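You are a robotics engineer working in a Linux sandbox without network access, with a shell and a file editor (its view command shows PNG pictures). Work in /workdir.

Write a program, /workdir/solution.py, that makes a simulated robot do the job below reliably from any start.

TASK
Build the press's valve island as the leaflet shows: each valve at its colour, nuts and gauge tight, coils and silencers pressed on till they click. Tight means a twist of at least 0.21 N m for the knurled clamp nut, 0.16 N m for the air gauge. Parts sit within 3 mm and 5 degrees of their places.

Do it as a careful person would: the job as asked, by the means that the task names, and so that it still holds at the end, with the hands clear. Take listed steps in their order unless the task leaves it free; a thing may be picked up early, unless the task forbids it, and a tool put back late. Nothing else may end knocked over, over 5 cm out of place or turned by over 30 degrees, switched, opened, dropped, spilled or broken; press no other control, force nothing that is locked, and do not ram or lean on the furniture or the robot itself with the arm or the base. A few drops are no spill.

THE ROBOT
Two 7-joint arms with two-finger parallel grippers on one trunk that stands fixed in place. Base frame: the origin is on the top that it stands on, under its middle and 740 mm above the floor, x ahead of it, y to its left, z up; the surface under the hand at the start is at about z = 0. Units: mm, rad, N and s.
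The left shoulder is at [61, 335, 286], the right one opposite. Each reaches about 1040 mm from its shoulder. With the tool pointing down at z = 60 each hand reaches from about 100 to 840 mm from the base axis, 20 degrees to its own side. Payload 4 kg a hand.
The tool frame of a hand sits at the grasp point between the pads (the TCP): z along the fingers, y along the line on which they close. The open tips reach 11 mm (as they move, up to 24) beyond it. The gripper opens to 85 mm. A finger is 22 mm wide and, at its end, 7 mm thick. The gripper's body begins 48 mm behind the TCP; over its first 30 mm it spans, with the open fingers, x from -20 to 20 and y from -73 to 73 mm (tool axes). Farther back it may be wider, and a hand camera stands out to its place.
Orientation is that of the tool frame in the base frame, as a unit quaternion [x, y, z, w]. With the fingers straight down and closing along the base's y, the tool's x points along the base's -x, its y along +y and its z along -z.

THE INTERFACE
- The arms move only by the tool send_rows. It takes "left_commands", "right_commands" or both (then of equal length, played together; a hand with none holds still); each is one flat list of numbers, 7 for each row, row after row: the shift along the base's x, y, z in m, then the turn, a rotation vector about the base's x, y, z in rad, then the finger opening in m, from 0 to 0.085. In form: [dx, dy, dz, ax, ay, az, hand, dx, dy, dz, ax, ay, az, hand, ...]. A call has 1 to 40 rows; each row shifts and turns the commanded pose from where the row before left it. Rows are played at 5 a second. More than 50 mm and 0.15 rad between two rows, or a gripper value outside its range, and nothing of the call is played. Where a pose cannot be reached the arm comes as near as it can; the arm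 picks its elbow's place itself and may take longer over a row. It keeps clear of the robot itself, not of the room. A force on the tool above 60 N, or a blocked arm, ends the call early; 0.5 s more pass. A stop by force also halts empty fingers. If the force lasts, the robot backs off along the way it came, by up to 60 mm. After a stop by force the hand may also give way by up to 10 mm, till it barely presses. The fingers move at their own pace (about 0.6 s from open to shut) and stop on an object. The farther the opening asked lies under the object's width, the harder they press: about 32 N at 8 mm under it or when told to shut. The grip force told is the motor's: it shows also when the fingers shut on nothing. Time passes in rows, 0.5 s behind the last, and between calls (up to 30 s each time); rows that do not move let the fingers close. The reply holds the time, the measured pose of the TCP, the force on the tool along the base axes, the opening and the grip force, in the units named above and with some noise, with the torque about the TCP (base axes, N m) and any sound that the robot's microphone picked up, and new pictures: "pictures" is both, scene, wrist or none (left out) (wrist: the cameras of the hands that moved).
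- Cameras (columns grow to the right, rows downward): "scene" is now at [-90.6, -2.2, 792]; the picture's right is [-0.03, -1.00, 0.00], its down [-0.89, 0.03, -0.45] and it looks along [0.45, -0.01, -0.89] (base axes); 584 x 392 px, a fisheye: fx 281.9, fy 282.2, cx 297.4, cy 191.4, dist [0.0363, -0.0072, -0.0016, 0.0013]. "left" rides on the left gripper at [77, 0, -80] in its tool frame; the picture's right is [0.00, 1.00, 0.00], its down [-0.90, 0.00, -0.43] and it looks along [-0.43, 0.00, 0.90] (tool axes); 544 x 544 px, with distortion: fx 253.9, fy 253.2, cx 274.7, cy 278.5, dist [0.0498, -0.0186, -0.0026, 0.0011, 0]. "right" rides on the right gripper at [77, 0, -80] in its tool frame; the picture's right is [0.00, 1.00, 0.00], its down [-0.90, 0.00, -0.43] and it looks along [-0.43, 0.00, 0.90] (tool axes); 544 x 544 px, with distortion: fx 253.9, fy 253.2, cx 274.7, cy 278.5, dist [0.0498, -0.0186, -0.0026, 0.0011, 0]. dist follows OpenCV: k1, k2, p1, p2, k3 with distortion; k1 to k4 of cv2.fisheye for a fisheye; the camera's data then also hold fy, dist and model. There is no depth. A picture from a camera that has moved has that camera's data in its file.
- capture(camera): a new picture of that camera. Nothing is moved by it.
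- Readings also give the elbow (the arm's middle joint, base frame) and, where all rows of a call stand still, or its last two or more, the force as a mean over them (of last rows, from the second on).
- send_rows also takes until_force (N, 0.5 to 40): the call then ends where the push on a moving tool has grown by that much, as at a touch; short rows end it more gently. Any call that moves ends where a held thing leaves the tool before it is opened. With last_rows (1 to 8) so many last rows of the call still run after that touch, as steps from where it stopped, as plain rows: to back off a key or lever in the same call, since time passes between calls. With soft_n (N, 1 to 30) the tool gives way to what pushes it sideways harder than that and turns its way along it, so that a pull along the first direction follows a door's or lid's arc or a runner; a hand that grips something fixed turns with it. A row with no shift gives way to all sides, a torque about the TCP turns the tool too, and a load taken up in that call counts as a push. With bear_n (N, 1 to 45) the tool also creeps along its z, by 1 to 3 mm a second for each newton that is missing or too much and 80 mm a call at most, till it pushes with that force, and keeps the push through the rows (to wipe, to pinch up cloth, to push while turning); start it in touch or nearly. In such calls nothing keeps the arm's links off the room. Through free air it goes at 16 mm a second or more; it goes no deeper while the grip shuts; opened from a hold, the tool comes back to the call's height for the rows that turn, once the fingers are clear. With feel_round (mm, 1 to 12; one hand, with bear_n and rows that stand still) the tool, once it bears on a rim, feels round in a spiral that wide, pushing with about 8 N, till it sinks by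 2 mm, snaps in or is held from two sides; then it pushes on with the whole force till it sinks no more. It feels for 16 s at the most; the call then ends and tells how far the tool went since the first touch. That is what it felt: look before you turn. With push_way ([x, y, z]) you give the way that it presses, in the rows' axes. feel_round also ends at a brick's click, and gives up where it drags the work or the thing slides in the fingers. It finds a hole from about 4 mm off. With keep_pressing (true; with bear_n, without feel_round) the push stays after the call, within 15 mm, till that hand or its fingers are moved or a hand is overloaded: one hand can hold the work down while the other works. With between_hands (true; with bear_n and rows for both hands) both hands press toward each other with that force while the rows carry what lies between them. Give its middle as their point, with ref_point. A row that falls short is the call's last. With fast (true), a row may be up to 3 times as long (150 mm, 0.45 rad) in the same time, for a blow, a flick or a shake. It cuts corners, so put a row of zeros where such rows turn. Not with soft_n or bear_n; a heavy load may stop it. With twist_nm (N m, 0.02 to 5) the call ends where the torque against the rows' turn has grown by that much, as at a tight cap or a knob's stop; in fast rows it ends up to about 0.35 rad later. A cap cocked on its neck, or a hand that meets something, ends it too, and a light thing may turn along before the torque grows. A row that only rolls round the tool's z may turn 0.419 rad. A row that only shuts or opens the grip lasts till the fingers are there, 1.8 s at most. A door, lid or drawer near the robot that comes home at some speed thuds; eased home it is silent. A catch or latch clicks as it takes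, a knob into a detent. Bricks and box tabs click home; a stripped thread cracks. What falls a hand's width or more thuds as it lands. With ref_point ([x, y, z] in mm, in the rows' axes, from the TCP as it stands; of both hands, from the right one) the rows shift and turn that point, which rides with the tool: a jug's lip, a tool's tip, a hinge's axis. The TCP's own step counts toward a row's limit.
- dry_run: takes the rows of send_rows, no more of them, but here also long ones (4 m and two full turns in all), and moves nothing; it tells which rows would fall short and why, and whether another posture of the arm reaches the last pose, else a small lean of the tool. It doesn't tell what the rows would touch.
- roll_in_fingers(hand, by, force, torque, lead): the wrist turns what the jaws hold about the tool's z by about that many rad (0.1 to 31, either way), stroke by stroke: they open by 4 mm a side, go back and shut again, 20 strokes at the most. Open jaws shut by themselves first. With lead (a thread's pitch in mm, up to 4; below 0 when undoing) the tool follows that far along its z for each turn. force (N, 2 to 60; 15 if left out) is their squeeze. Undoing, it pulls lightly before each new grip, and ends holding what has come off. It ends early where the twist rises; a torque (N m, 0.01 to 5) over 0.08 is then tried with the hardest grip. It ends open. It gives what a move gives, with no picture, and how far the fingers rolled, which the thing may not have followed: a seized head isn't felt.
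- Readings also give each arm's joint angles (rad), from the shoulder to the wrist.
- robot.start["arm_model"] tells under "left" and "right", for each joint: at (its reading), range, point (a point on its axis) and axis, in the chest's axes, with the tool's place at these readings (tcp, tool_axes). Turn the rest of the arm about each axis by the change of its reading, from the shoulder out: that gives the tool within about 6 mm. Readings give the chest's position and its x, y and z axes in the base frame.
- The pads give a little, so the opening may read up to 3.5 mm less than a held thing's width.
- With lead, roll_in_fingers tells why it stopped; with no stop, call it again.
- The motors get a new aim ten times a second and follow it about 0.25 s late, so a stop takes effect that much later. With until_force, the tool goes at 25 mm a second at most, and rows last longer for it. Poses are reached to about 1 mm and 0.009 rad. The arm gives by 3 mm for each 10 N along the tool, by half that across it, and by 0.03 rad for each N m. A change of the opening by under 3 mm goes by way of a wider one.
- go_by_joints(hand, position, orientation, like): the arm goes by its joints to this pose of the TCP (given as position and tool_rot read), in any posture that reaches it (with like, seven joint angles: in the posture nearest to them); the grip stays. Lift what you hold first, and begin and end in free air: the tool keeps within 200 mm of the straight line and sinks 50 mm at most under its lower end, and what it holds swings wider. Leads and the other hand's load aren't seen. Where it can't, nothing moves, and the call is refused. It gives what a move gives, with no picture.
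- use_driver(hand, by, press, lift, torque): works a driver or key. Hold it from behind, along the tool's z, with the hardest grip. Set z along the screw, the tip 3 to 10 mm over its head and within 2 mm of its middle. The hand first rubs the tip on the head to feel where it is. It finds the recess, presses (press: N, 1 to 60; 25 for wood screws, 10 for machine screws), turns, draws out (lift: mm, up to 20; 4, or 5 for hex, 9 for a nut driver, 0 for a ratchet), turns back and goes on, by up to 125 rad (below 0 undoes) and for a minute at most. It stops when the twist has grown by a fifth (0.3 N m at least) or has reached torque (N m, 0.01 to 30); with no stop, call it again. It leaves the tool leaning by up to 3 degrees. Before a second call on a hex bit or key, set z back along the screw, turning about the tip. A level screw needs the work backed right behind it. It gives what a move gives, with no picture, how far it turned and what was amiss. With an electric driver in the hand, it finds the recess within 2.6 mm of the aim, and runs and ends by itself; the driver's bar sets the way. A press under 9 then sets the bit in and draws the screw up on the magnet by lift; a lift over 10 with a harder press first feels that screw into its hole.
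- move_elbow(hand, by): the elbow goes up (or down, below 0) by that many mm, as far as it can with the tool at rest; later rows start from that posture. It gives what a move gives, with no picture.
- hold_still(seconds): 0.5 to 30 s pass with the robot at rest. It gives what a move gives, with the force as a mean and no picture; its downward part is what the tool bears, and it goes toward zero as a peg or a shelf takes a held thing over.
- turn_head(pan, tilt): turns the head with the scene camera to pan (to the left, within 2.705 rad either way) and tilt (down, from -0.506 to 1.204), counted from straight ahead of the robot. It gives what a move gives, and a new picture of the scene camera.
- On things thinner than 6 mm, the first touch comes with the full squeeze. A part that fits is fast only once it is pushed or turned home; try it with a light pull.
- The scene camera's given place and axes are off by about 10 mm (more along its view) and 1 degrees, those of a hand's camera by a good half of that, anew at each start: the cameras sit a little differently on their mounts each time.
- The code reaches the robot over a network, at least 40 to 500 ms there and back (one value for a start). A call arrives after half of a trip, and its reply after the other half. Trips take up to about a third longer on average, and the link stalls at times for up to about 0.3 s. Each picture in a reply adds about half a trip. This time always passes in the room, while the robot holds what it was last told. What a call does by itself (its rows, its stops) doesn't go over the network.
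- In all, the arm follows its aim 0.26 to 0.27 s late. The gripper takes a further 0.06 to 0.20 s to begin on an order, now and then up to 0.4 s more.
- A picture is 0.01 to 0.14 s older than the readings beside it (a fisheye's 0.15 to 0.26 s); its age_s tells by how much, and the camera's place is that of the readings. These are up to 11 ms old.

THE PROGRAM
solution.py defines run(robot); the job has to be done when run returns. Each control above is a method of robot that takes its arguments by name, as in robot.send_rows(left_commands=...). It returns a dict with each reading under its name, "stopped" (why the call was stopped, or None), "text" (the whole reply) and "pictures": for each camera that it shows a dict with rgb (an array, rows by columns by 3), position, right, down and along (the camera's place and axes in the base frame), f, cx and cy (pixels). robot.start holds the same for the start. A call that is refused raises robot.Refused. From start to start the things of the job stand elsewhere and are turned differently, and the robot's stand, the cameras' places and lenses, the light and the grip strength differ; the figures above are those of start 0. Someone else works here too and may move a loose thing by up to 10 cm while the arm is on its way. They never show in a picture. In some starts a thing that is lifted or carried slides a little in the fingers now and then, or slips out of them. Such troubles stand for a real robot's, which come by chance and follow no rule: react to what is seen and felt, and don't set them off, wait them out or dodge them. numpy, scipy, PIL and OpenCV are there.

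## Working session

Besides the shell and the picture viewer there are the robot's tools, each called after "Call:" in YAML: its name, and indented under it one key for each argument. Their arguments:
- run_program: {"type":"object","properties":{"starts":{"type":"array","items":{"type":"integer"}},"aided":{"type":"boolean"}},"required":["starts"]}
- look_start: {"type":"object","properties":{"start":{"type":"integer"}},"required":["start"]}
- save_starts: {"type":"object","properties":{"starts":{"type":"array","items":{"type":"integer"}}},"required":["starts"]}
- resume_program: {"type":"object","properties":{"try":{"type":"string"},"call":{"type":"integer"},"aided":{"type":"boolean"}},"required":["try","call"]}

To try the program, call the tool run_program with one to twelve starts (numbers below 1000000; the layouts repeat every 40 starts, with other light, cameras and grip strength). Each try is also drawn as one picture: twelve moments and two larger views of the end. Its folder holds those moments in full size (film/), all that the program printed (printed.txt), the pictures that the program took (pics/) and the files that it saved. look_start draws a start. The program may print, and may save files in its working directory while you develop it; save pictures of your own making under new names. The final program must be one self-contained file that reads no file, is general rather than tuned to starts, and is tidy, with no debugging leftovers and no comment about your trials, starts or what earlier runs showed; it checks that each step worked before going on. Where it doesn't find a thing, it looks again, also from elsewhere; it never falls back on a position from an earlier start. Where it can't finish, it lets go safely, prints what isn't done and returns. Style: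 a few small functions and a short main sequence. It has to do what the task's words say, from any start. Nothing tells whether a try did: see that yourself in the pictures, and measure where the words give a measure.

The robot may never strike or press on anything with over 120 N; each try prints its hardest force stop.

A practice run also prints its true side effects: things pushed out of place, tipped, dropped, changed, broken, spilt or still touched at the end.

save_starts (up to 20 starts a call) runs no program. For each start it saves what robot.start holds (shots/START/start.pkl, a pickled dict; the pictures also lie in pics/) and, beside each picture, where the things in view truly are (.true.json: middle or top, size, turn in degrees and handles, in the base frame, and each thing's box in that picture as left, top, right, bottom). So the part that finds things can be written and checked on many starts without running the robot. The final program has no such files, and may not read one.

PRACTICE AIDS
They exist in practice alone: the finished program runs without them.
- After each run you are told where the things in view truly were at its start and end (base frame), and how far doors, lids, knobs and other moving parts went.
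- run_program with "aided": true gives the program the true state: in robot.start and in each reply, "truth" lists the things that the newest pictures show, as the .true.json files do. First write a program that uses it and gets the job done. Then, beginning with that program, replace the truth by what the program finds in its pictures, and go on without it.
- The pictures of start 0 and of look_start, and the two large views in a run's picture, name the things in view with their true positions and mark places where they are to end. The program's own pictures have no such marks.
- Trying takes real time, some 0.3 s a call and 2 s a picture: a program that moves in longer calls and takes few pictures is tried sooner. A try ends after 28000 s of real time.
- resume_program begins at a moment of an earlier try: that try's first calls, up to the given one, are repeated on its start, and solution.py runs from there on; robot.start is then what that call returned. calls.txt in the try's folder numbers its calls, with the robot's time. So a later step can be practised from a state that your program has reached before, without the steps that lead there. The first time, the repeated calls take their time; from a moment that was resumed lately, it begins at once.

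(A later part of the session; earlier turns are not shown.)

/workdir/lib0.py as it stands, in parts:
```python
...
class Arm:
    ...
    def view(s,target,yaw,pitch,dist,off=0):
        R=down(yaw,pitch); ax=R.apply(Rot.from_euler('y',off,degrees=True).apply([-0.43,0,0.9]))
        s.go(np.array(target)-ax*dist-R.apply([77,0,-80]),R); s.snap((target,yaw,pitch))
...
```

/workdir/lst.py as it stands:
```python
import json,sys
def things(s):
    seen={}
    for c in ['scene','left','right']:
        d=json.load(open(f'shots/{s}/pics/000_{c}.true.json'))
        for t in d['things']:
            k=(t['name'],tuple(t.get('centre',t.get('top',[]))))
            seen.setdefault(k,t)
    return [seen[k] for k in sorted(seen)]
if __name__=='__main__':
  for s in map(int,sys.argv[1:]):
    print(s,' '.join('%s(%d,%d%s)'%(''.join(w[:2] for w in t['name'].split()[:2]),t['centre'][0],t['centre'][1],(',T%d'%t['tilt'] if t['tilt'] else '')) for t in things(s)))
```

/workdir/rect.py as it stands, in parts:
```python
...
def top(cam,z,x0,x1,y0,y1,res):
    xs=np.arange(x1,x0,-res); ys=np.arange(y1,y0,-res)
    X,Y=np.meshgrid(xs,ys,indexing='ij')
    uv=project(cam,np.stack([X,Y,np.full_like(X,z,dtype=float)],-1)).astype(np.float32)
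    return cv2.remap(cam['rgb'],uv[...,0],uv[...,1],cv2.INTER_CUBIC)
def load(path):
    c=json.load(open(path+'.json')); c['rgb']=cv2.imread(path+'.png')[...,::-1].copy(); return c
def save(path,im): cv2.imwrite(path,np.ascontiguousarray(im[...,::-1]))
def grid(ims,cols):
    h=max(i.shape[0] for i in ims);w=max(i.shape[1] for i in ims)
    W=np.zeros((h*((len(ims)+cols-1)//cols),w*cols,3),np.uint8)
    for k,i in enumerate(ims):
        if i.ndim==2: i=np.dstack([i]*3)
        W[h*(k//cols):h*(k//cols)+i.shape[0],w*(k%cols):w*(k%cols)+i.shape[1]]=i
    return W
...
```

View /workdir/pics/m.png

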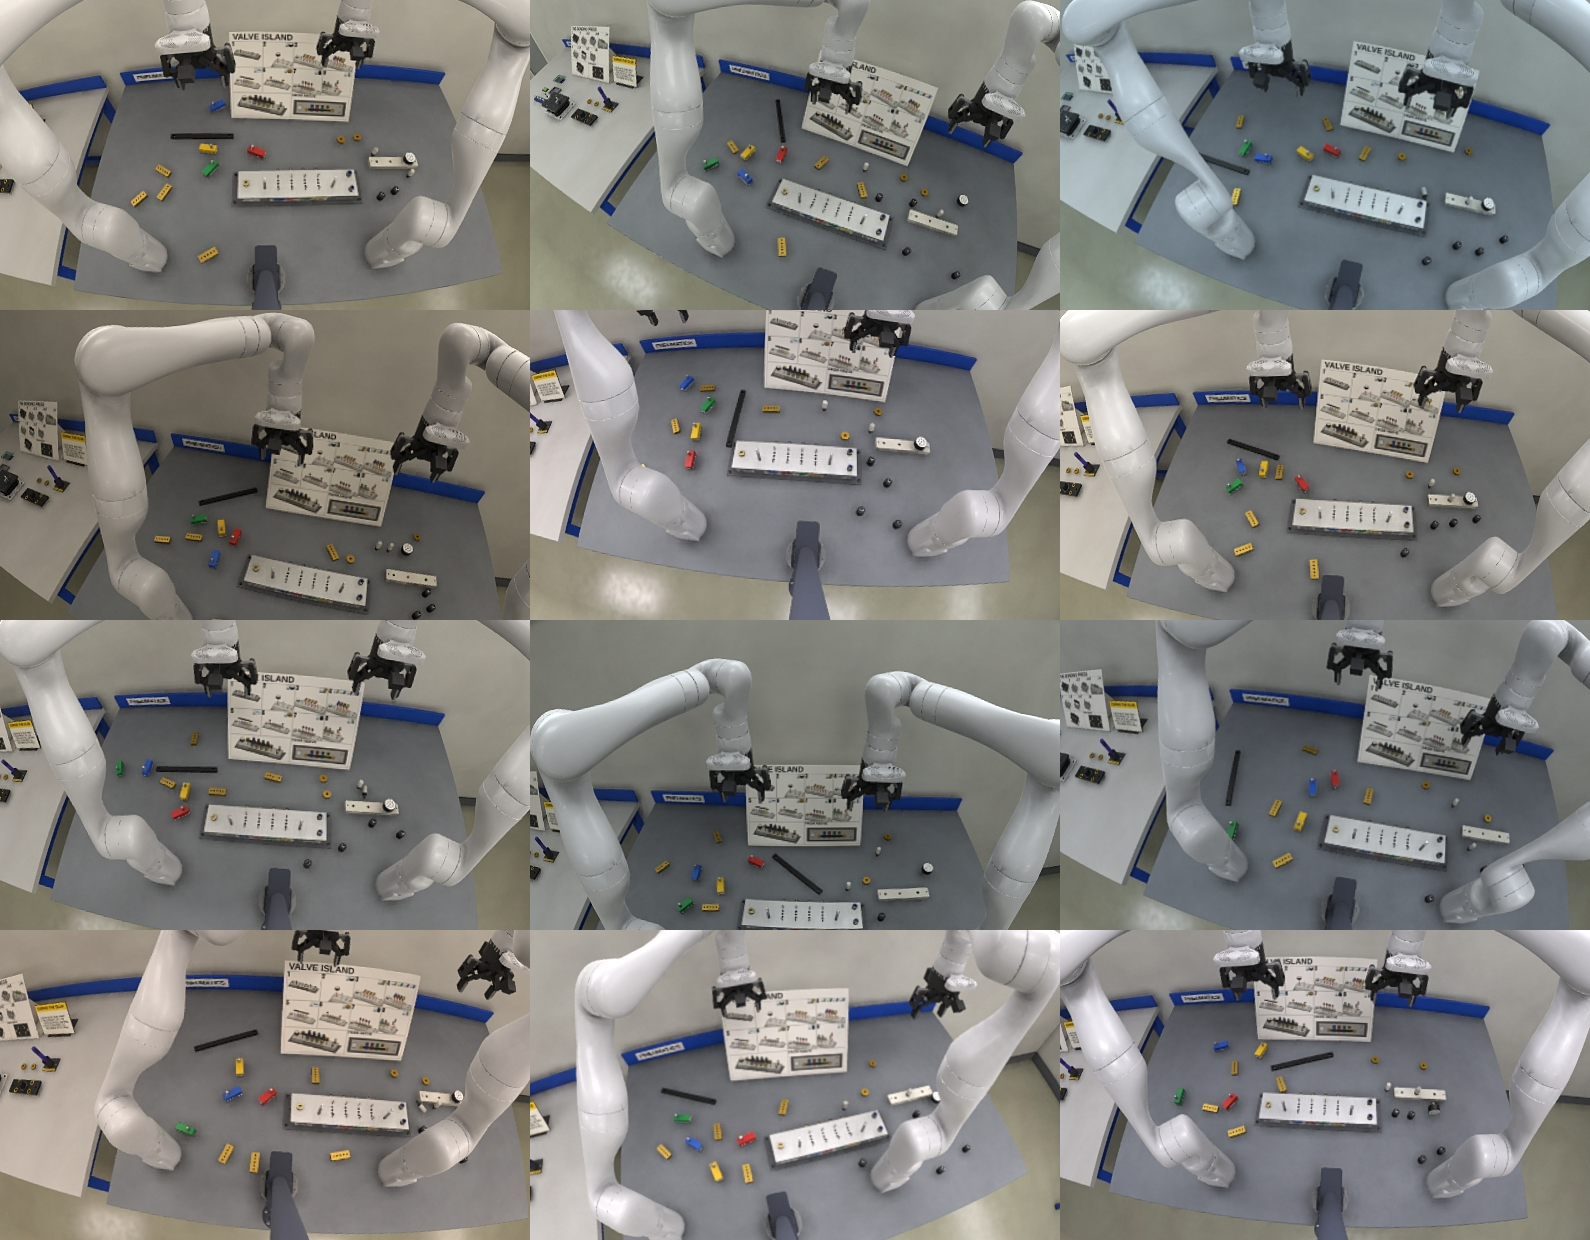

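```bash
cd /workdir; cat > t6.py <<'E'
from rect import *
import sys,time
from scipy.spatial.transform import Rotation as Rot
def coarse(c):
    res=4; x0,x1,y0,y1=20,620,-600,600
    im=top(c,34,x0,x1,y0,y1,res).astype(np.float32).mean(2); g=np.log(im+5)
    best=None
    for a in np.radians(np.arange(-30,31,2)):
        X,Y=np.meshgrid(-np.arange(-30,31)*res,-np.arange(-56,57)*res,indexing='ij')
        u=np.cos(a)*X+np.sin(a)*Y; v=-np.sin(a)*X+np.cos(a)*Y
        d=np.maximum(abs(u)-44.5,abs(v)-179); T=np.float32(d<0); M=np.float32(d<22)
        s=cv2.matchTemplate(g,T,cv2.TM_CCOEFF_NORMED,mask=M); s=np.nan_to_num(s,nan=0,posinf=0,neginf=0); i,j=np.unravel_index(s.argmax(),s.shape)
        if best is None or s.max()>best[0]: best=(s.max(),x1-(i+30)*res,y1-(j+56)*res,np.degrees(a))
    return best
ims=[]
for s in range(30):
    c=load(f'shots/{s}/pics/000_scene'); t=time.time(); b=coarse(c)
    r=pickle.load(open(f'shots/{s}/start.pkl','rb'))
    print(s,np.round(b,2),r['left_position'],r['right_position'],np.round(r['left_joint angles'],1),np.round(r['right_joint angles'],1),r['left_tool_rot'])
    ims.append(top(c,0,-200,900,-900,900,5))
save('pics/m.png',grid(ims,5))
print(r.keys())
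E
python3 t6.py
```

```text
0 [   0.84  248.   -104.      0.  ] [353.3, 128.7, 369.5] [500.5, -212.1, 298.2] [ 0.2  0.1 -0.5  1.5  0.1  1.5  2.5] [-0.4  0.6 -1.1  1.4  0.5  1.4  2.4] [0.0, 1.0, 0.0, 0.0]
1 [  0.8 272.   56.    0. ] [439.9, 133.3, 290.5] [405.6, -216.9, 373.0] [ 0.   0.4 -0.7  1.5  0.2  1.3  2.4] [-0.6  0.3 -1.3  1.5  0.3  1.6  2.5] [0.0, 1.0, 0.0, 0.0]
2 [  0.88 272.    -4.     0.  ] [379.8, 259.3, 319.4] [366.4, -84.5, 365.0] [ 2.2 -0.6  1.3  1.8  0.6  1.5  2.2] [ 0.5  0.2 -0.3  1.5  0.1  1.5  2.4] [0.0, 1.0, 0.0, 0.0]
3 [  0.82 280.     0.     0.  ] [441.8, 128.0, 335.4] [417.4, -192.8, 387.4] [ 0.2  0.3 -0.5  1.4  0.1  1.4  2.5] [-0.3  0.2 -0.8  1.4  0.2  1.6  2.6] [0.0, 1.0, 0.0, 0.0]
4 [  0.8 268.   48.    2. ] [521.8, 404.0, 336.1] [442.2, -126.1, 306.3] [ 0.3  0.4  0.7  1.3 -0.3  1.5 -2.8] [ 0.   0.4 -0.7  1.5  0.2  1.4  2.4] [0.0, 1.0, 0.0, 0.0]
5 [  0.86 296.   -44.     0.  ] [433.6, 153.2, 319.4] [401.7, -223.9, 377.4] [-0.3  0.4 -1.1  1.5  0.4  1.4  2.3] [-0.7  0.3 -1.3  1.5  0.3  1.6  2.5] [0.0, 1.0, 0.0, 0.0]
6 [  0.85 232.    44.     0.  ] [432.7, 155.4, 338.8] [417.4, -192.8, 385.1] [-0.2  0.3 -0.8  1.5  0.3  1.5  2.5] [-0.4  0.3 -1.1  1.4  0.3  1.6  2.5] [0.0, 1.0, 0.0, 0.0]
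7 [  0.84 292.     8.     0.  ] [431.3, 159.2, 362.0] [430.9, -160.3, 342.1] [ 0.1  0.3 -0.5  1.4  0.1  1.5  2.6] [-0.1  0.3 -0.8  1.5  0.2  1.5  2.5] [0.0, 1.0, 0.0, 0.0]
8 [  0.87 228.   -88.     2.  ] [456.3, 55.8, 379.1] [376.0, -264.6, 330.7] [ 0.6  0.4 -0.1  1.1  0.   1.6  2.5] [ 2.1 -0.6  1.3  1.8  0.5  1.5  2.3] [0.0, 1.0, 0.0, 0.0]
9 [   0.83  232.   -208.      2.  ] [539.5, -63.1, 302.5] [426.9, -459.1, 382.8] [ 0.7  0.8  0.1  0.6 -0.   1.7  2.5] [ 0.5  0.3  1.1  1.4 -0.2  1.6 -2.5] [0.0, 1.0, 0.0, 0.0]
10 [   0.87  236.   -204.      0.  ] [543.4, -11.3, 291.9] [372.7, -504.0, 340.7] [ 0.5  0.7 -0.2  0.8  0.1  1.6  2.5] [-0.   0.1  0.6  1.6 -0.1  1.4 -2.6] [0.0, 1.0, 0.0, 0.0]
11 [  0.84 280.    52.     0.  ] [412.9, 203.8, 358.9] [441.0, -130.2, 334.6] [-0.6  0.5 -1.4  1.5  0.5  1.6  2.3] [ 0.   0.4 -0.7  1.4  0.2  1.4  2.5] [-0.001, 1.0, 0.0, 0.001]
12 [  0.87 284.   -44.     0.  ] [538.1, 74.1, 296.1] [419.2, -346.4, 293.5] [ 0.3  0.6 -0.4  1.1  0.3  1.5  2.5] [ 2.1 -0.7  1.4  1.8  0.7  1.6  2.4] [0.0, 1.0, 0.0, 0.0]
13 [  0.82 220.   104.     0.  ] [447.5, 307.8, 324.3] [373.2, -46.8, 352.5] [-0.6  0.3 -0.9  1.6  0.2  1.4  2.8] [ 0.6  0.3 -0.2  1.4  0.   1.5  2.4] [0.0, 1.0, 0.001, 0.0]
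14 [  0.86 260.    36.     0.  ] [500.8, 321.9, 306.3] [361.7, -102.6, 384.4] [-0.7  0.7 -1.4  1.4  0.7  1.6  2.5] [ 0.4  0.2 -0.4  1.4  0.1  1.5  2.4] [0.0, 1.0, 0.0, 0.0]
15 [   0.88  284.   -128.      0.  ] [448.4, 101.5, 305.8] [457.8, -399.5, 376.1] [ 0.2  0.4 -0.6  1.4  0.2  1.4  2.4] [ 0.6  0.3  1.1  1.4 -0.3  1.6 -2.7] [0.0, 1.0, 0.0, 0.0]
16 [  0.86 216.   -68.     0.  ] [429.6, 163.5, 339.3] [469.4, -273.4, 308.8] [-0.3  0.4 -1.1  1.5  0.3  1.5  2.4] [-0.7  0.6 -1.3  1.5  0.6  1.5  2.5] [-0.001, 1.0, 0.0, 0.0]
17 [  0.85 268.    40.     0.  ] [402.1, 223.4, 369.1] [445.6, -113.8, 330.8] [-0.7  0.4 -1.4  1.5  0.4  1.6  2.4] [ 0.2  0.4 -0.5  1.4  0.2  1.4  2.5] [0.0, 1.0, 0.0, 0.0]
18 [  0.85 276.    92.     0.  ] [469.9, 272.5, 369.4] [451.3, -88.3, 293.6] [-0.6  0.5 -1.2  1.4  0.4  1.6  2.6] [ 0.2  0.4 -0.5  1.4  0.2  1.3  2.4] [0.0, 1.0, 0.0, 0.0]
19 [  0.86 224.   192.     0.  ] [363.9, 510.6, 377.9] [375.2, 28.5, 315.9] [-0.2  0.1  0.4  1.5 -0.   1.5 -2.6] [ 0.9  0.4  0.   1.3 -0.   1.4  2.3] [0.0, 1.0, 0.0, 0.0]
20 [  0.82 268.   168.     0.  ] [477.7, 496.8, 344.5] [375.7, 15.7, 334.5] [ 0.3  0.4  1.   1.4 -0.4  1.5 -2.4] [ 0.9  0.4  0.1  1.3 -0.   1.5  2.3] [0.0, 1.0, 0.001, 0.001]
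21 [  0.84 264.   124.     0.  ] [499.2, 424.5, 280.6] [373.7, -43.2, 291.8] [ 0.4  0.5  1.   1.5 -0.4  1.4 -2.5] [ 0.6  0.3 -0.2  1.6  0.1  1.3  2.4] [0.0, 1.0, 0.0, 0.0]
22 [  0.83 276.    68.     0.  ] [482.3, 449.4, 355.3] [372.9, -50.8, 339.1] [ 0.1  0.3  0.6  1.4 -0.2  1.5 -2.7] [ 0.6  0.3 -0.2  1.4  0.   1.4  2.4] [0.0, 1.0, 0.0, 0.0]
23 [  0.85 292.    48.     0.  ] [387.0, 248.6, 314.2] [433.5, -153.8, 365.0] [-0.3  0.1 -0.6  1.7  0.1  1.3  2.8] [ 0.   0.3 -0.6  1.4  0.2  1.5  2.6] [0.0, 1.0, 0.001, 0.001]
24 [  0.86 232.   100.     0.  ] [504.4, 376.4, 302.7] [375.8, -21.8, 309.4] [ 0.6  0.5  1.2  1.5 -0.5  1.5 -2.6] [ 0.7  0.3 -0.1  1.5  0.   1.4  2.3] [0.0, 1.0, 0.0, 0.0]
25 [  0.86 284.   152.     0.  ] [399.3, 503.4, 372.7] [376.4, 2.2, 291.6] [-0.1  0.2  0.5  1.5 -0.1  1.5 -2.6] [ 0.8  0.4 -0.   1.4  0.   1.3  2.3] [0.0, 1.0, 0.0, 0.0]
26 [  0.85 272.   -52.     0.  ] [433.8, 152.1, 360.4] [472.8, -268.5, 311.6] [ 0.1  0.3 -0.5  1.4  0.1  1.5  2.6] [-0.6  0.6 -1.3  1.5  0.6  1.5  2.5] [0.0, 1.0, 0.0, 0.0]
27 [  0.85 260.    44.     0.  ] [454.7, 431.7, 350.5] [376.0, -8.2, 286.8] [ 0.5  0.3  1.1  1.5 -0.3  1.5 -2.6] [ 0.8  0.4 -0.   1.5  0.   1.3  2.3] [0.0, 1.0, 0.0, 0.0]
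28 [  0.88 268.    52.     0.  ] [424.1, 177.6, 324.6] [409.7, -208.6, 382.6] [-0.   0.3 -0.6  1.6  0.1  1.4  2.6] [-0.6  0.4 -1.3  1.4  0.4  1.6  2.4] [0.0, 1.0, 0.0, 0.0]
29 [  0.87 264.    52.    -2.  ] [473.2, 267.3, 359.5] [448.7, -100.3, 311.0] [-0.5  0.4 -1.1  1.4  0.4  1.6  2.6] [ 0.2  0.4 -0.5  1.4  0.2  1.4  2.4] [-0.001, 1.0, 0.0, 0.0]
dict_keys(['stopped', 'text', 't', 'left_position', 'left_tool_rot', 'left_force', 'left_torque', 'left_finger_gap', 'left_grip_force', 'left_joint angles', 'left_elbow', 'right_position', 'right_tool_rot', 'right_force', 'right_torque', 'right_finger_gap', 'right_grip_force', 'right_joint angles', 'right_elbow', 'chest position', 'chest axes', 'head pan, tilt', 'pictures', 'arm_model'])
```

View /workdir/pics/m.png

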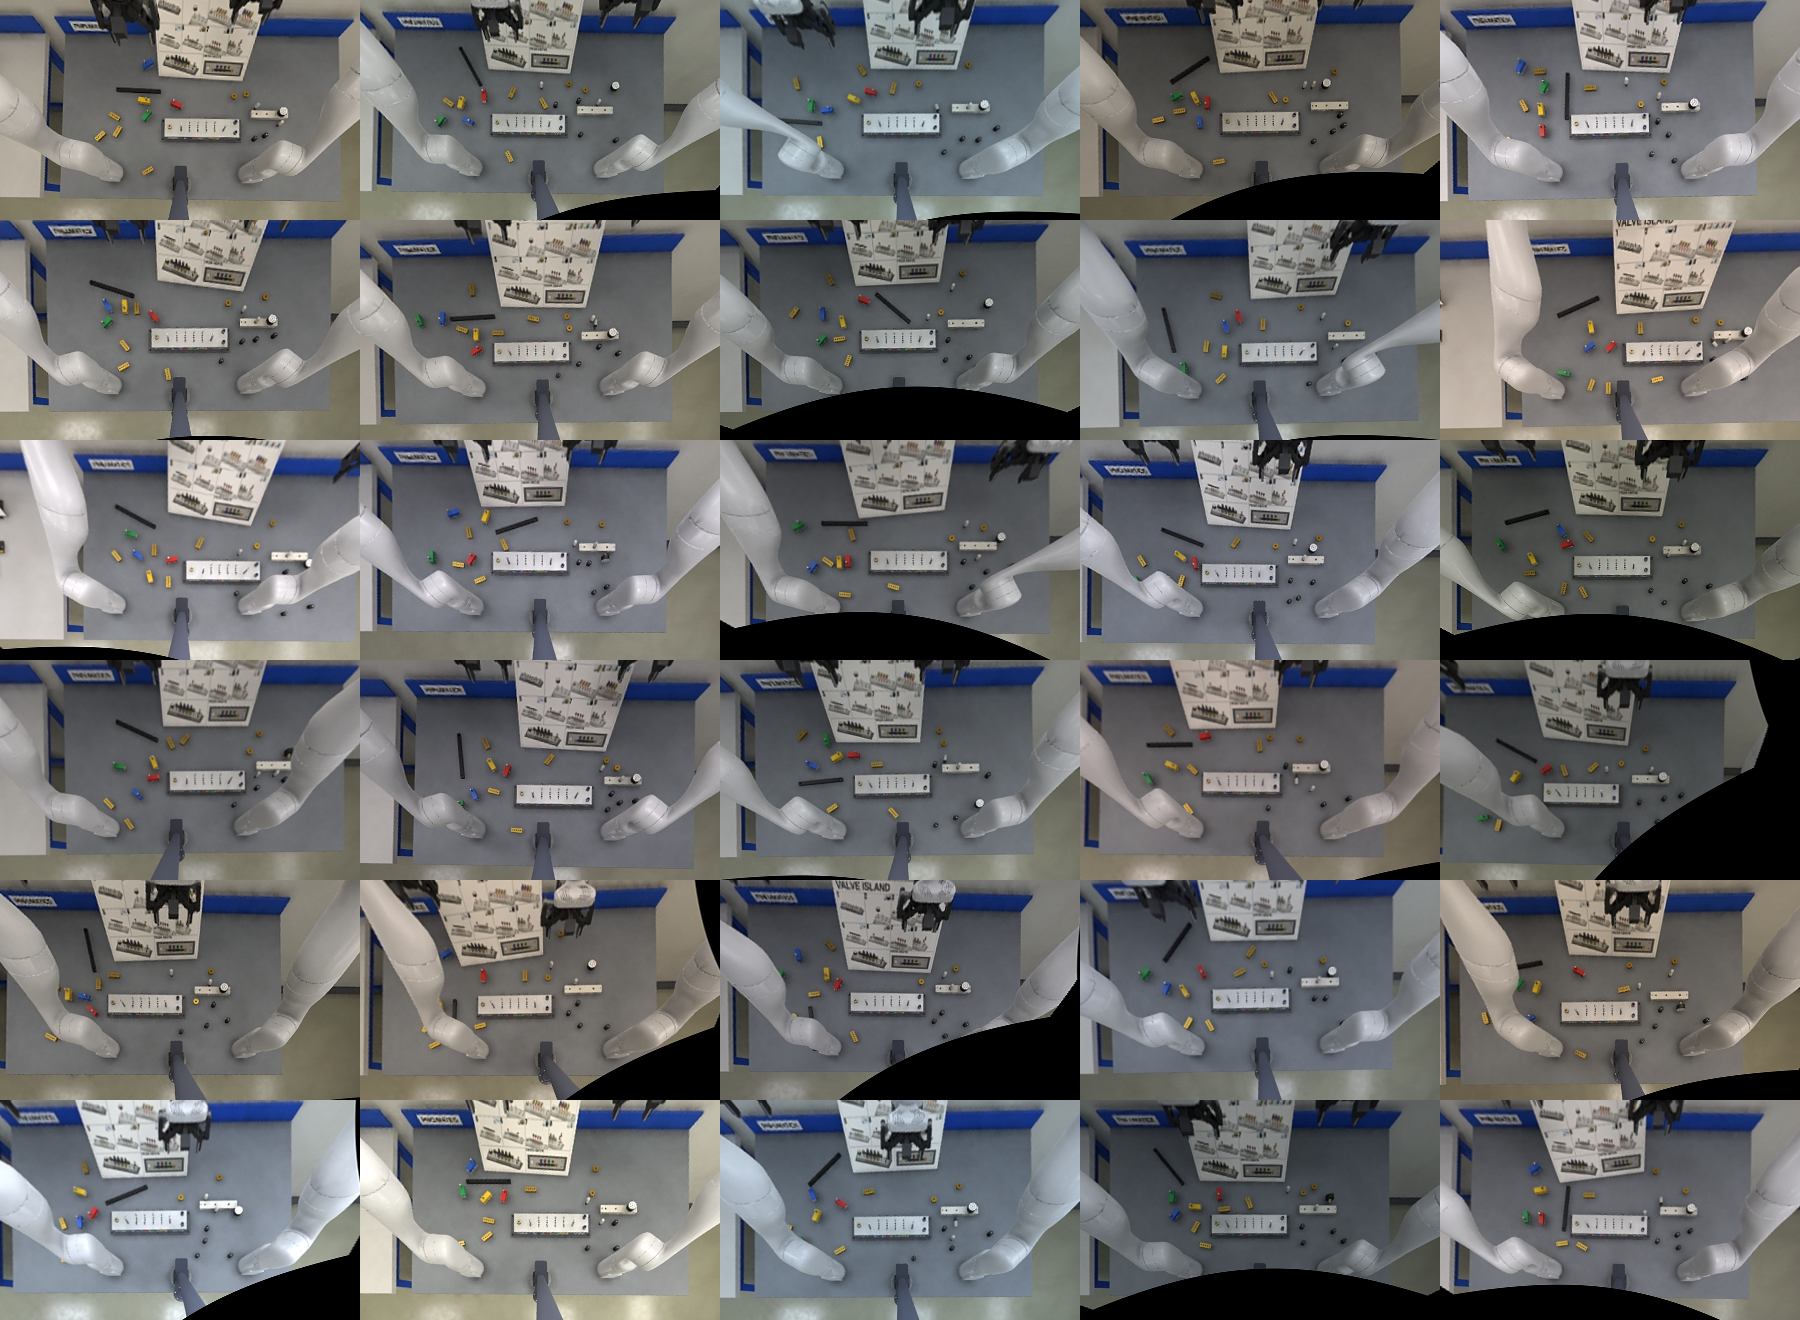

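```bash
cd /workdir; mkdir -p src; cat > src/a_geom.py <<'E'
"""Builds the valve island: finds each part with the hand cameras, fits it, and checks that it sits."""
from dataclasses import dataclass
from itertools import product

import cv2
import numpy as np
from numpy import pi, radians
from numpy.linalg import inv, norm
from scipy.optimize import least_squares
from scipy.spatial.transform import Rotation


class Failed(Exception):
    """A step did not work."""


# ---------------------------------------------------------------- poses (4 x 4, mm)

def pose(p=(0, 0, 0), turn=(0, 0, 0)):
    p, turn = np.asarray(p, float), np.asarray(turn, float)
    T = np.zeros(np.broadcast_shapes(p.shape, turn.shape)[:-1] + (4, 4))
    T[..., :3, :3], T[..., :3, 3], T[..., 3, 3] = Rotation.from_rotvec(turn).as_matrix(), p, 1
    return T


def turned(axis, angle):
    return pose(turn=np.multiply.outer(angle, np.eye(3)["xyz".index(axis)]))


def raised(T, height):
    return pose((0, 0, height)) @ T


def apply(T, points):
    return points @ np.swapaxes(T[..., :3, :3], -1, -2) + T[..., None, :3, 3]


def step(a, b):
    """Shift and rotation vector, in base axes, from pose a to pose b."""
    return np.r_[b[:3, 3] - a[:3, 3], Rotation.from_matrix(b[:3, :3] @ a[:3, :3].T).as_rotvec()]


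def wrap(angle):
    return (angle + pi) % (2 * pi) - pi


def grid(*axes):
    return np.stack(np.meshgrid(*axes, indexing="ij"), -1).astype(float)


DOWN = turned("y", pi)
E
cat > src/t_cal.py <<'E'

CAMERA = np.array([77.0, 0, -80])
UPPER_ARM, FOREARM, HAND_LENGTH = 421.0, 314.0, 309.0
TOP = 34.0
PORTS = grid((-10, 0, 10), (-60, -20, 20, 60), (TOP,)).reshape(-1, 3)


class View:
    """A picture and the place of the camera that took it."""

    def __init__(self, picture, hand=None, gap=85.0, mount=np.zeros(6)):
        self.lens, self.rgb, self.hand, self.gap = picture, picture["rgb"], hand, gap
        self.nominal = pose(picture["position"] if hand is None else apply(hand, CAMERA)[0])
        axes = np.array([picture["right"], picture["down"], picture["along"]]).T
        self.nominal[:3, :3] = Rotation.from_matrix(axes).as_matrix()
        self.remount(mount)

    def remount(self, mount):
        self.T = self.nominal @ pose(mount[:3], mount[3:])
        return self

    def project(self, points):
        x, y, z = np.moveaxis((points - self.T[:3, 3]) @ self.T[:3, :3], -1, 0)
        k = self.lens["dist"]
        if self.lens["model"] == "fisheye":
            r = np.hypot(x, y) + 1e-9
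            angle = np.arctan2(r, z)
            scale = angle * np.polyval([*k[::-1], 1], angle ** 2) / r
            u, v = x * scale, y * scale
        else:
            x, y = x / np.maximum(z, 1), y / np.maximum(z, 1)
            r2 = np.minimum(x * x + y * y, 3)
            scale = 1 + r2 * (k[0] + r2 * k[1])
            u = x * scale + 2 * k[2] * x * y + k[3] * (r2 + 2 * x * x)
            v = y * scale + 2 * k[3] * x * y + k[2] * (r2 + 2 * y * y)
        return np.stack([self.lens["cx"] + self.lens["f"] * u, self.lens["cy"] + self.lens["fy"] * v], -1)

    def sample(self, image, points):
        uv = self.project(points).astype(np.float32)
        return cv2.remap(image, uv[..., 0], uv[..., 1], cv2.INTER_LINEAR)

    def brightness(self, points):
        return self.sample(self.rgb.mean(2, dtype=np.float32), points)


class Arm:
    def __init__(self, robot, name):
        self.robot, self.name, self.side = robot, name, 1 if name == "left" else -1
        self.shoulder = np.array([60, 330 * self.side, 286.0])
        self.mount, self.opening = np.zeros(6), 85.0
        self.note(robot.start)

    def note(self, reply):
        self.reply, self.gap = reply, reply[self.name + "_finger_gap"]
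        self.T = pose(reply[self.name + "_position"], Rotation.from_quat(reply[self.name + "_tool_rot"]).as_rotvec())
        return reply

    def commands(self, steps):
        rows = np.c_[np.array(steps) * [1e-3, 1e-3, 1e-3, 1, 1, 1], np.full(len(steps), self.opening / 1000)]
        return {self.name + "_commands": rows.ravel().tolist()}

    def send(self, steps, **options):
        return self.note(self.robot.send_rows(**self.commands(steps), **options))

    def joints(self, T):
        """Joint angles for these poses with the elbow up (signs of the left arm)."""
        wrist = T[..., :3, 3] - HAND_LENGTH * T[..., :3, 2] - self.shoulder
        d = np.clip(norm(wrist, axis=-1), 120, UPPER_ARM + FOREARM - 0.1)
        azimuth = np.arctan2(wrist[..., 1], wrist[..., 0])
        lift = (np.arctan2(np.hypot(wrist[..., 0], wrist[..., 1]), wrist[..., 2])
                - np.arccos((UPPER_ARM ** 2 + d * d - FOREARM ** 2) / (2 * UPPER_ARM * d)))
        elbow = pi - np.arccos((UPPER_ARM ** 2 + FOREARM ** 2 - d * d) / (2 * UPPER_ARM * FOREARM))
        M = turned("y", -lift - elbow) @ turned("z", -azimuth) @ T
        return np.stack([-azimuth, lift, 0 * lift, elbow, np.arctan2(M[..., 1, 2], M[..., 0, 2]),
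                         np.arccos(np.clip(M[..., 2, 2], -1, 1)), np.arctan2(-M[..., 2, 1], M[..., 2, 0])], -1)

    def polar(self, T):
        """The wrist's distance and bearing from the shoulder, the height, the lean and the roll of a pose."""
        wrist = T[:3, 3] - HAND_LENGTH * T[:3, 2] - self.shoulder
        azimuth = np.arctan2(wrist[1], wrist[0])
        local = turned("z", -azimuth) @ T
        axis = np.cross((0, 0, -1), local[:3, 2])
        lean = axis * np.arccos(np.clip(-T[2, 2], -1, 1)) / (norm(axis) + 1e-9)
        level = pose(turn=-lean) @ local
        q7 = self.joints(T)[6]
        roll = q7 + wrap(np.arctan2(-level[1, 0], level[0, 0]) - q7)
        return np.array([np.hypot(*wrist[:2]), azimuth, T[2, 3], lean[0], lean[1], roll])

    def from_polar(self, c):
        T = turned("z", c[1]) @ pose((c[0], 0, 0), (c[3], c[4], 0)) @ turned("z", pi - c[5]) @ DOWN
        T[:3, 3] += self.shoulder + HAND_LENGTH * T[:3, 2]
        T[2, 3] = c[2]
        return T

    def path(self, goal):
        """Poses from here to the goal, swinging about the shoulder and rolling within the wrist's range."""
        a, b = self.polar(self.T), self.polar(goal)
        q7 = self.side * self.reply[self.name + "_joint angles"][6]
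        a[5] = q7 + wrap(a[5] - q7)
        n = 1
        while True:
            poses = [self.from_polar(c) for c in np.linspace(a, b, n + 1)]
            steps = np.array([step(*pair) for pair in zip(poses, poses[1:])])
            load = max(norm(steps[:, :3], axis=1).max() / 49, norm(steps[:, 3:], axis=1).max() / 0.148)
            if load <= 1:
                return poses, steps
            n = int(np.ceil(n * load))

    def travel(self, goal):
        steps = self.path(goal)[1]
        for k in range(0, len(steps), 40):
            self.send(steps[k:k + 40])

    def reset(self, goal):
        like = self.joints(goal) * np.resize([self.side, 1], 7)
        self.note(self.robot.go_by_joints(hand=self.name, position=goal[:3, 3].tolist(), like=like.tolist(),
                                          orientation=Rotation.from_matrix(goal[:3, :3]).as_quat().tolist()))

    def look(self):
        reply = self.send(np.zeros((2, 6)), pictures="wrist")
        return View(reply["pictures"][self.name], self.T, self.gap, self.mount)

    def over(self, radius, bearing, height, roll=0.0):
        return self.from_polar([radius, radians(bearing) * self.side, height, 0, 0, radians(roll) * self.side])

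    def viewpoint(self, target, distance, roll, lean=0.0, ray=(-0.15, 0)):
        azimuth = np.arctan2(*(target - self.shoulder)[1::-1])
        T = turned("z", azimuth + pi - radians(roll)) @ DOWN @ turned("y", radians(lean))
        T[:3, 3] = target - T[:3, :3] @ (CAMERA + distance * np.array([*ray, 1]))
        return T


def locate_manifold(view):
    """Rough pose of the manifold: the bright top face on the dark table."""
    points = grid(np.arange(20, 620, 4), np.arange(-600, 600, 4), (TOP,))[:, :, 0]
    image = np.log(view.brightness(points) + 5)
    offsets = grid(np.arange(-120, 121, 4), np.arange(-224, 225, 4), (0,))[:, :, 0]
    fits = []
    for angle in radians(np.arange(-30, 31, 2)):
        outside = (abs(offsets @ turned("z", angle)[:3, :2]) - (44.5, 179)).max(-1)
        match = cv2.matchTemplate(image, np.float32(outside < 0), cv2.TM_CCOEFF_NORMED, mask=np.float32(outside < 22))
        match = np.nan_to_num(match, posinf=0, neginf=0)
        i, j = np.unravel_index(match.argmax(), match.shape)
        fits.append((match[i, j], *points[i + 30, j + 56, :2], angle))
    quality, x, y, angle = max(fits)
    return pose((x, y, 0), (0, 0, angle)) if quality > 0.6 else None


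def run(robot):
    arms = [Arm(robot, n) for n in ("left", "right")]
    for arm in arms:
        try:
            arm.reset(arm.over(340, 70, 340, -90))
        except robot.Refused as e:
            print("refused", e)
    M = locate_manifold(View(robot.turn_head(pan=0.0, tilt=1.15)["pictures"]["scene"]))
    print(M[:3, 3])
    for arm in arms:
        for bearing in (110, 65, 20, -25, -70):
            arm.travel(arm.over(380, bearing, 330, -90))
            arm.look()
        for distance, roll, lean, ray in [(190, -100, 0, (-.3, .4)), (180, -40, -20, (.1, -.3)), (300, 0, 0, (-.15, 0)),
                                          (280, 45, 15, (-.3, -.55)), (190, 110, 0, (-.15, .1))]:
            T = arm.viewpoint(M[:3, 3] + (0, 0, TOP), distance, roll * arm.side, lean, ray)
            arm.travel(T)
            arm.look()
            print("want", T[:3, 3].round(), arm.joints(T).round(2))
        arm.travel(arm.over(340, 70, 340, 0))
E
cat > src/z_dbg.py <<'E'


# ================================================================ development only
import pickle as _pickle, time as _time, traceback as _tb
_run = run
class _Proxy:
    def __init__(s, robot):
        s._r, s.start, s.Refused, s._f, s.n, s.t0 = robot, robot.start, robot.Refused, open('log.pkl', 'wb'), 0, _time.time()
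        s._put(dict(call='start', kw={}, r={k: v for k, v in robot.start.items() if k != 'pictures'}))
        s.last = robot.start; s.npic = 0
    def _put(s, d):
        _pickle.dump(d, s._f); s._f.flush()
    def __getattr__(s, name):
        def f(**kw):
            try: r = getattr(s._r, name)(**kw)
            except s.Refused as e:
                print('   REFUSED', name, str(e)[:300]); raise
            s.n += 1
            s._put(dict(call=name, kw=kw, r=r, n=s.n))
            if r.get('truth'): s.truth = r['truth']
            h = kw.get('hand') or ('left' if 'left_commands' in kw else 'right')
            extra = [l[:170] for l in r['text'].split('\n') if l and not l.startswith(('t:', 'stopped', 'left_', 'right_', 'chest', 'head p', 'pictures', 'left joints', 'right joints'))]
            if h + '_position' in r:
                s.last = r
                opts = {k: v for k, v in kw.items() if 'commands' not in k and k not in ('hand', 'position', 'orientation', 'like', 'pictures')}
                print('   #%d %.1f %s %s n%d %s p%s F%s g%.1f q%s %s %s%s' % (s.n, r['t'], h[0], name[:4], len(kw.get(h + '_commands', [])) // 7, opts or '', r[h + '_position'], r[h + '_force'], r[h + '_finger_gap'],
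                      np.round(r[h + '_joint angles'], 1).tolist(), (r['stopped'] or '')[-110:], extra or '', ' PIC%d' % s.npic if r.get('pictures') else ''), flush=True)
                s.npic += bool(r.get('pictures'))
            elif 'short' in r['text']: print('   #%d dry' % s.n, r['text'][:260].replace('\n', ' | '))
            return r
        return f
def run(robot):
    global PROXY
    PROXY = p = _Proxy(robot)
    try: _run(p)
    except Exception: _tb.print_exc(); print(_tb.format_exc())
    print('real time %.0f s, cpu %.0f s' % (_time.time() - p.t0, _time.process_time()), _time.strftime('%H:%M:%S', _time.gmtime(p.t0)))
E
cat src/a_geom.py src/t_cal.py src/z_dbg.py > solution.py
python3 - <<'E'
import solution as S, pickle, numpy as np
from lst import things
class R: pass
for s in (0,4,19):
    r=R(); r.start=pickle.load(open(f'shots/{s}/start.pkl','rb'))
    for n in ('left','right'):
        a=S.Arm(r,n); print(a.joints(a.T).round(2), r.start[n+'_joint angles'], a.polar(a.T).round(2), abs(a.from_polar(a.polar(a.T))-a.T).max())
        T=a.viewpoint(np.array([270,0,34.]),200,40,20); print(abs(a.from_polar(a.polar(T))-T).max(), a.joints(T).round(2), len(a.path(T)[1]), a.over(340,70,340,-90).round(2)[:3].tolist())
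print({t['foot_top_z'][0] for s in range(30) for t in things(s)})
print(sorted({(t['name'],t['tilt'],t['centre'][2],tuple(t['size'])) for s in range(30) for t in things(s)}))
E
```

```text
[0.6  0.1  0.   1.55 0.   1.49 2.54] [0.206, 0.126, -0.452, 1.538, 0.054, 1.491, 2.482] [355.73  -0.6  369.5    0.    -0.     2.54] 5.684341886080802e-14
2.9379178556609986e-07 [ 0.54  0.27  0.    2.33 -0.71  0.5   1.79] 11 [[-0.94, 0.34, 0.0, 176.29], [0.34, 0.94, -0.0, 649.5], [-0.0, 0.0, -1.0, 340.0]]
[-0.26  0.36  0.    1.44 -0.    1.34 -2.88] [-0.37, 0.574, -1.084, 1.414, 0.504, 1.45, 2.438] [ 4.5541e+02  2.6000e-01  2.9820e+02 -0.0000e+00 -0.0000e+00 -2.8800e+00] 3.0898399927536957e-07
2.8258585871299147e-07 [-1.47  0.27  0.    2.33 -0.71  0.5   1.79] 20 [[-0.94, -0.34, 0.0, 176.29], [-0.34, 0.94, 0.0, -649.5], [-0.0, 0.0, -1.0, 340.0]]
[-0.16  0.38  0.    1.3  -0.    1.47 -2.98] [0.265, 0.415, 0.679, 1.312, -0.257, 1.501, -2.752] [ 4.6769e+02  1.6000e-01  3.3610e+02 -0.0000e+00 -0.0000e+00 -2.9800e+00] 5.143473536996666e-16
2.9379178556609986e-07 [ 0.54  0.27  0.    2.33 -0.71  0.5   1.79] 33 [[-0.94, 0.34, 0.0, 176.29], [0.34, 0.94, -0.0, 649.5], [-0.0, 0.0, -1.0, 340.0]]
[-0.49  0.31  0.    1.49 -0.    1.34 -2.65] [0.037, 0.379, -0.656, 1.477, 0.232, 1.367, 2.436] [433.19   0.49 306.3   -0.    -0.    -2.65] 5.684341886080802e-14
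2.8258585871299147e-07 [-1.47  0.27  0.    2.33 -0.71  0.5   1.79] 20 [[-0.94, -0.34, 0.0, 176.29], [-0.34, 0.94, 0.0, -649.5], [-0.0, 0.0, -1.0, 340.0]]
[-0.54  0.1   0.    1.53 -0.    1.51 -2.61] [-0.15, 0.091, 0.438, 1.543, -0.038, 1.517, -2.555] [353.51   0.54 377.9   -0.    -0.    -2.61] 5.684341886080802e-14
2.9379178556609986e-07 [ 0.54  0.27  0.    2.33 -0.71  0.5   1.79] 33 [[-0.94, 0.34, 0.0, 176.29], [0.34, 0.94, -0.0, 649.5], [-0.0, 0.0, -1.0, 340.0]]
[-0.85  0.41  0.    1.32 -0.    1.42 -2.29] [0.862, 0.407, 0.024, 1.314, -0.01, 1.422, 2.304] [477.36   0.85 315.9   -0.    -0.    -2.29] 5.684341886080802e-14
2.8258585871299147e-07 [-1.47  0.27  0.    2.33 -0.71  0.5   1.79] 20 [[-0.94, -0.34, 0.0, 176.29], [-0.34, 0.94, 0.0, -649.5], [-0.0, 0.0, -1.0, 340.0]]
{0.0, 4.0, 10.0, -4.0, -2.0}
[('air gauge', 0, 18.0, (40.0, 40.0, 36.0)), ('air gauge', 0, 28.0, (40.0, 40.0, 36.0)), ('black clamp bar', 0, 5.0, (224.0, 18.0, 10.0)), ('black coil', 0, 16.0, (22.0, 22.0, 32.0)), ('blue valve', 0, 24.0, (22.0, 56.0, 48.0)), ('green valve', 0, 24.0, (22.0, 56.0, 48.0)), ('knurled clamp nut', 0, 7.0, (28.0, 28.0, 14.0)), ('red valve', 0, 24.0, (22.0, 56.0, 48.0)), ('throttle plate', 0, 6.0, (22.0, 56.0, 12.0)), ('white silencer', 0, 24.0, (16.0, 16.0, 47.0)), ('white silencer', 0, 28.0, (16.0, 16.0, 47.0)), ('white silencer', 90, 8.0, (16.0, 16.0, 47.0)), ('yellow valve', 0, 24.0, (22.0, 56.0, 48.0))]
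```

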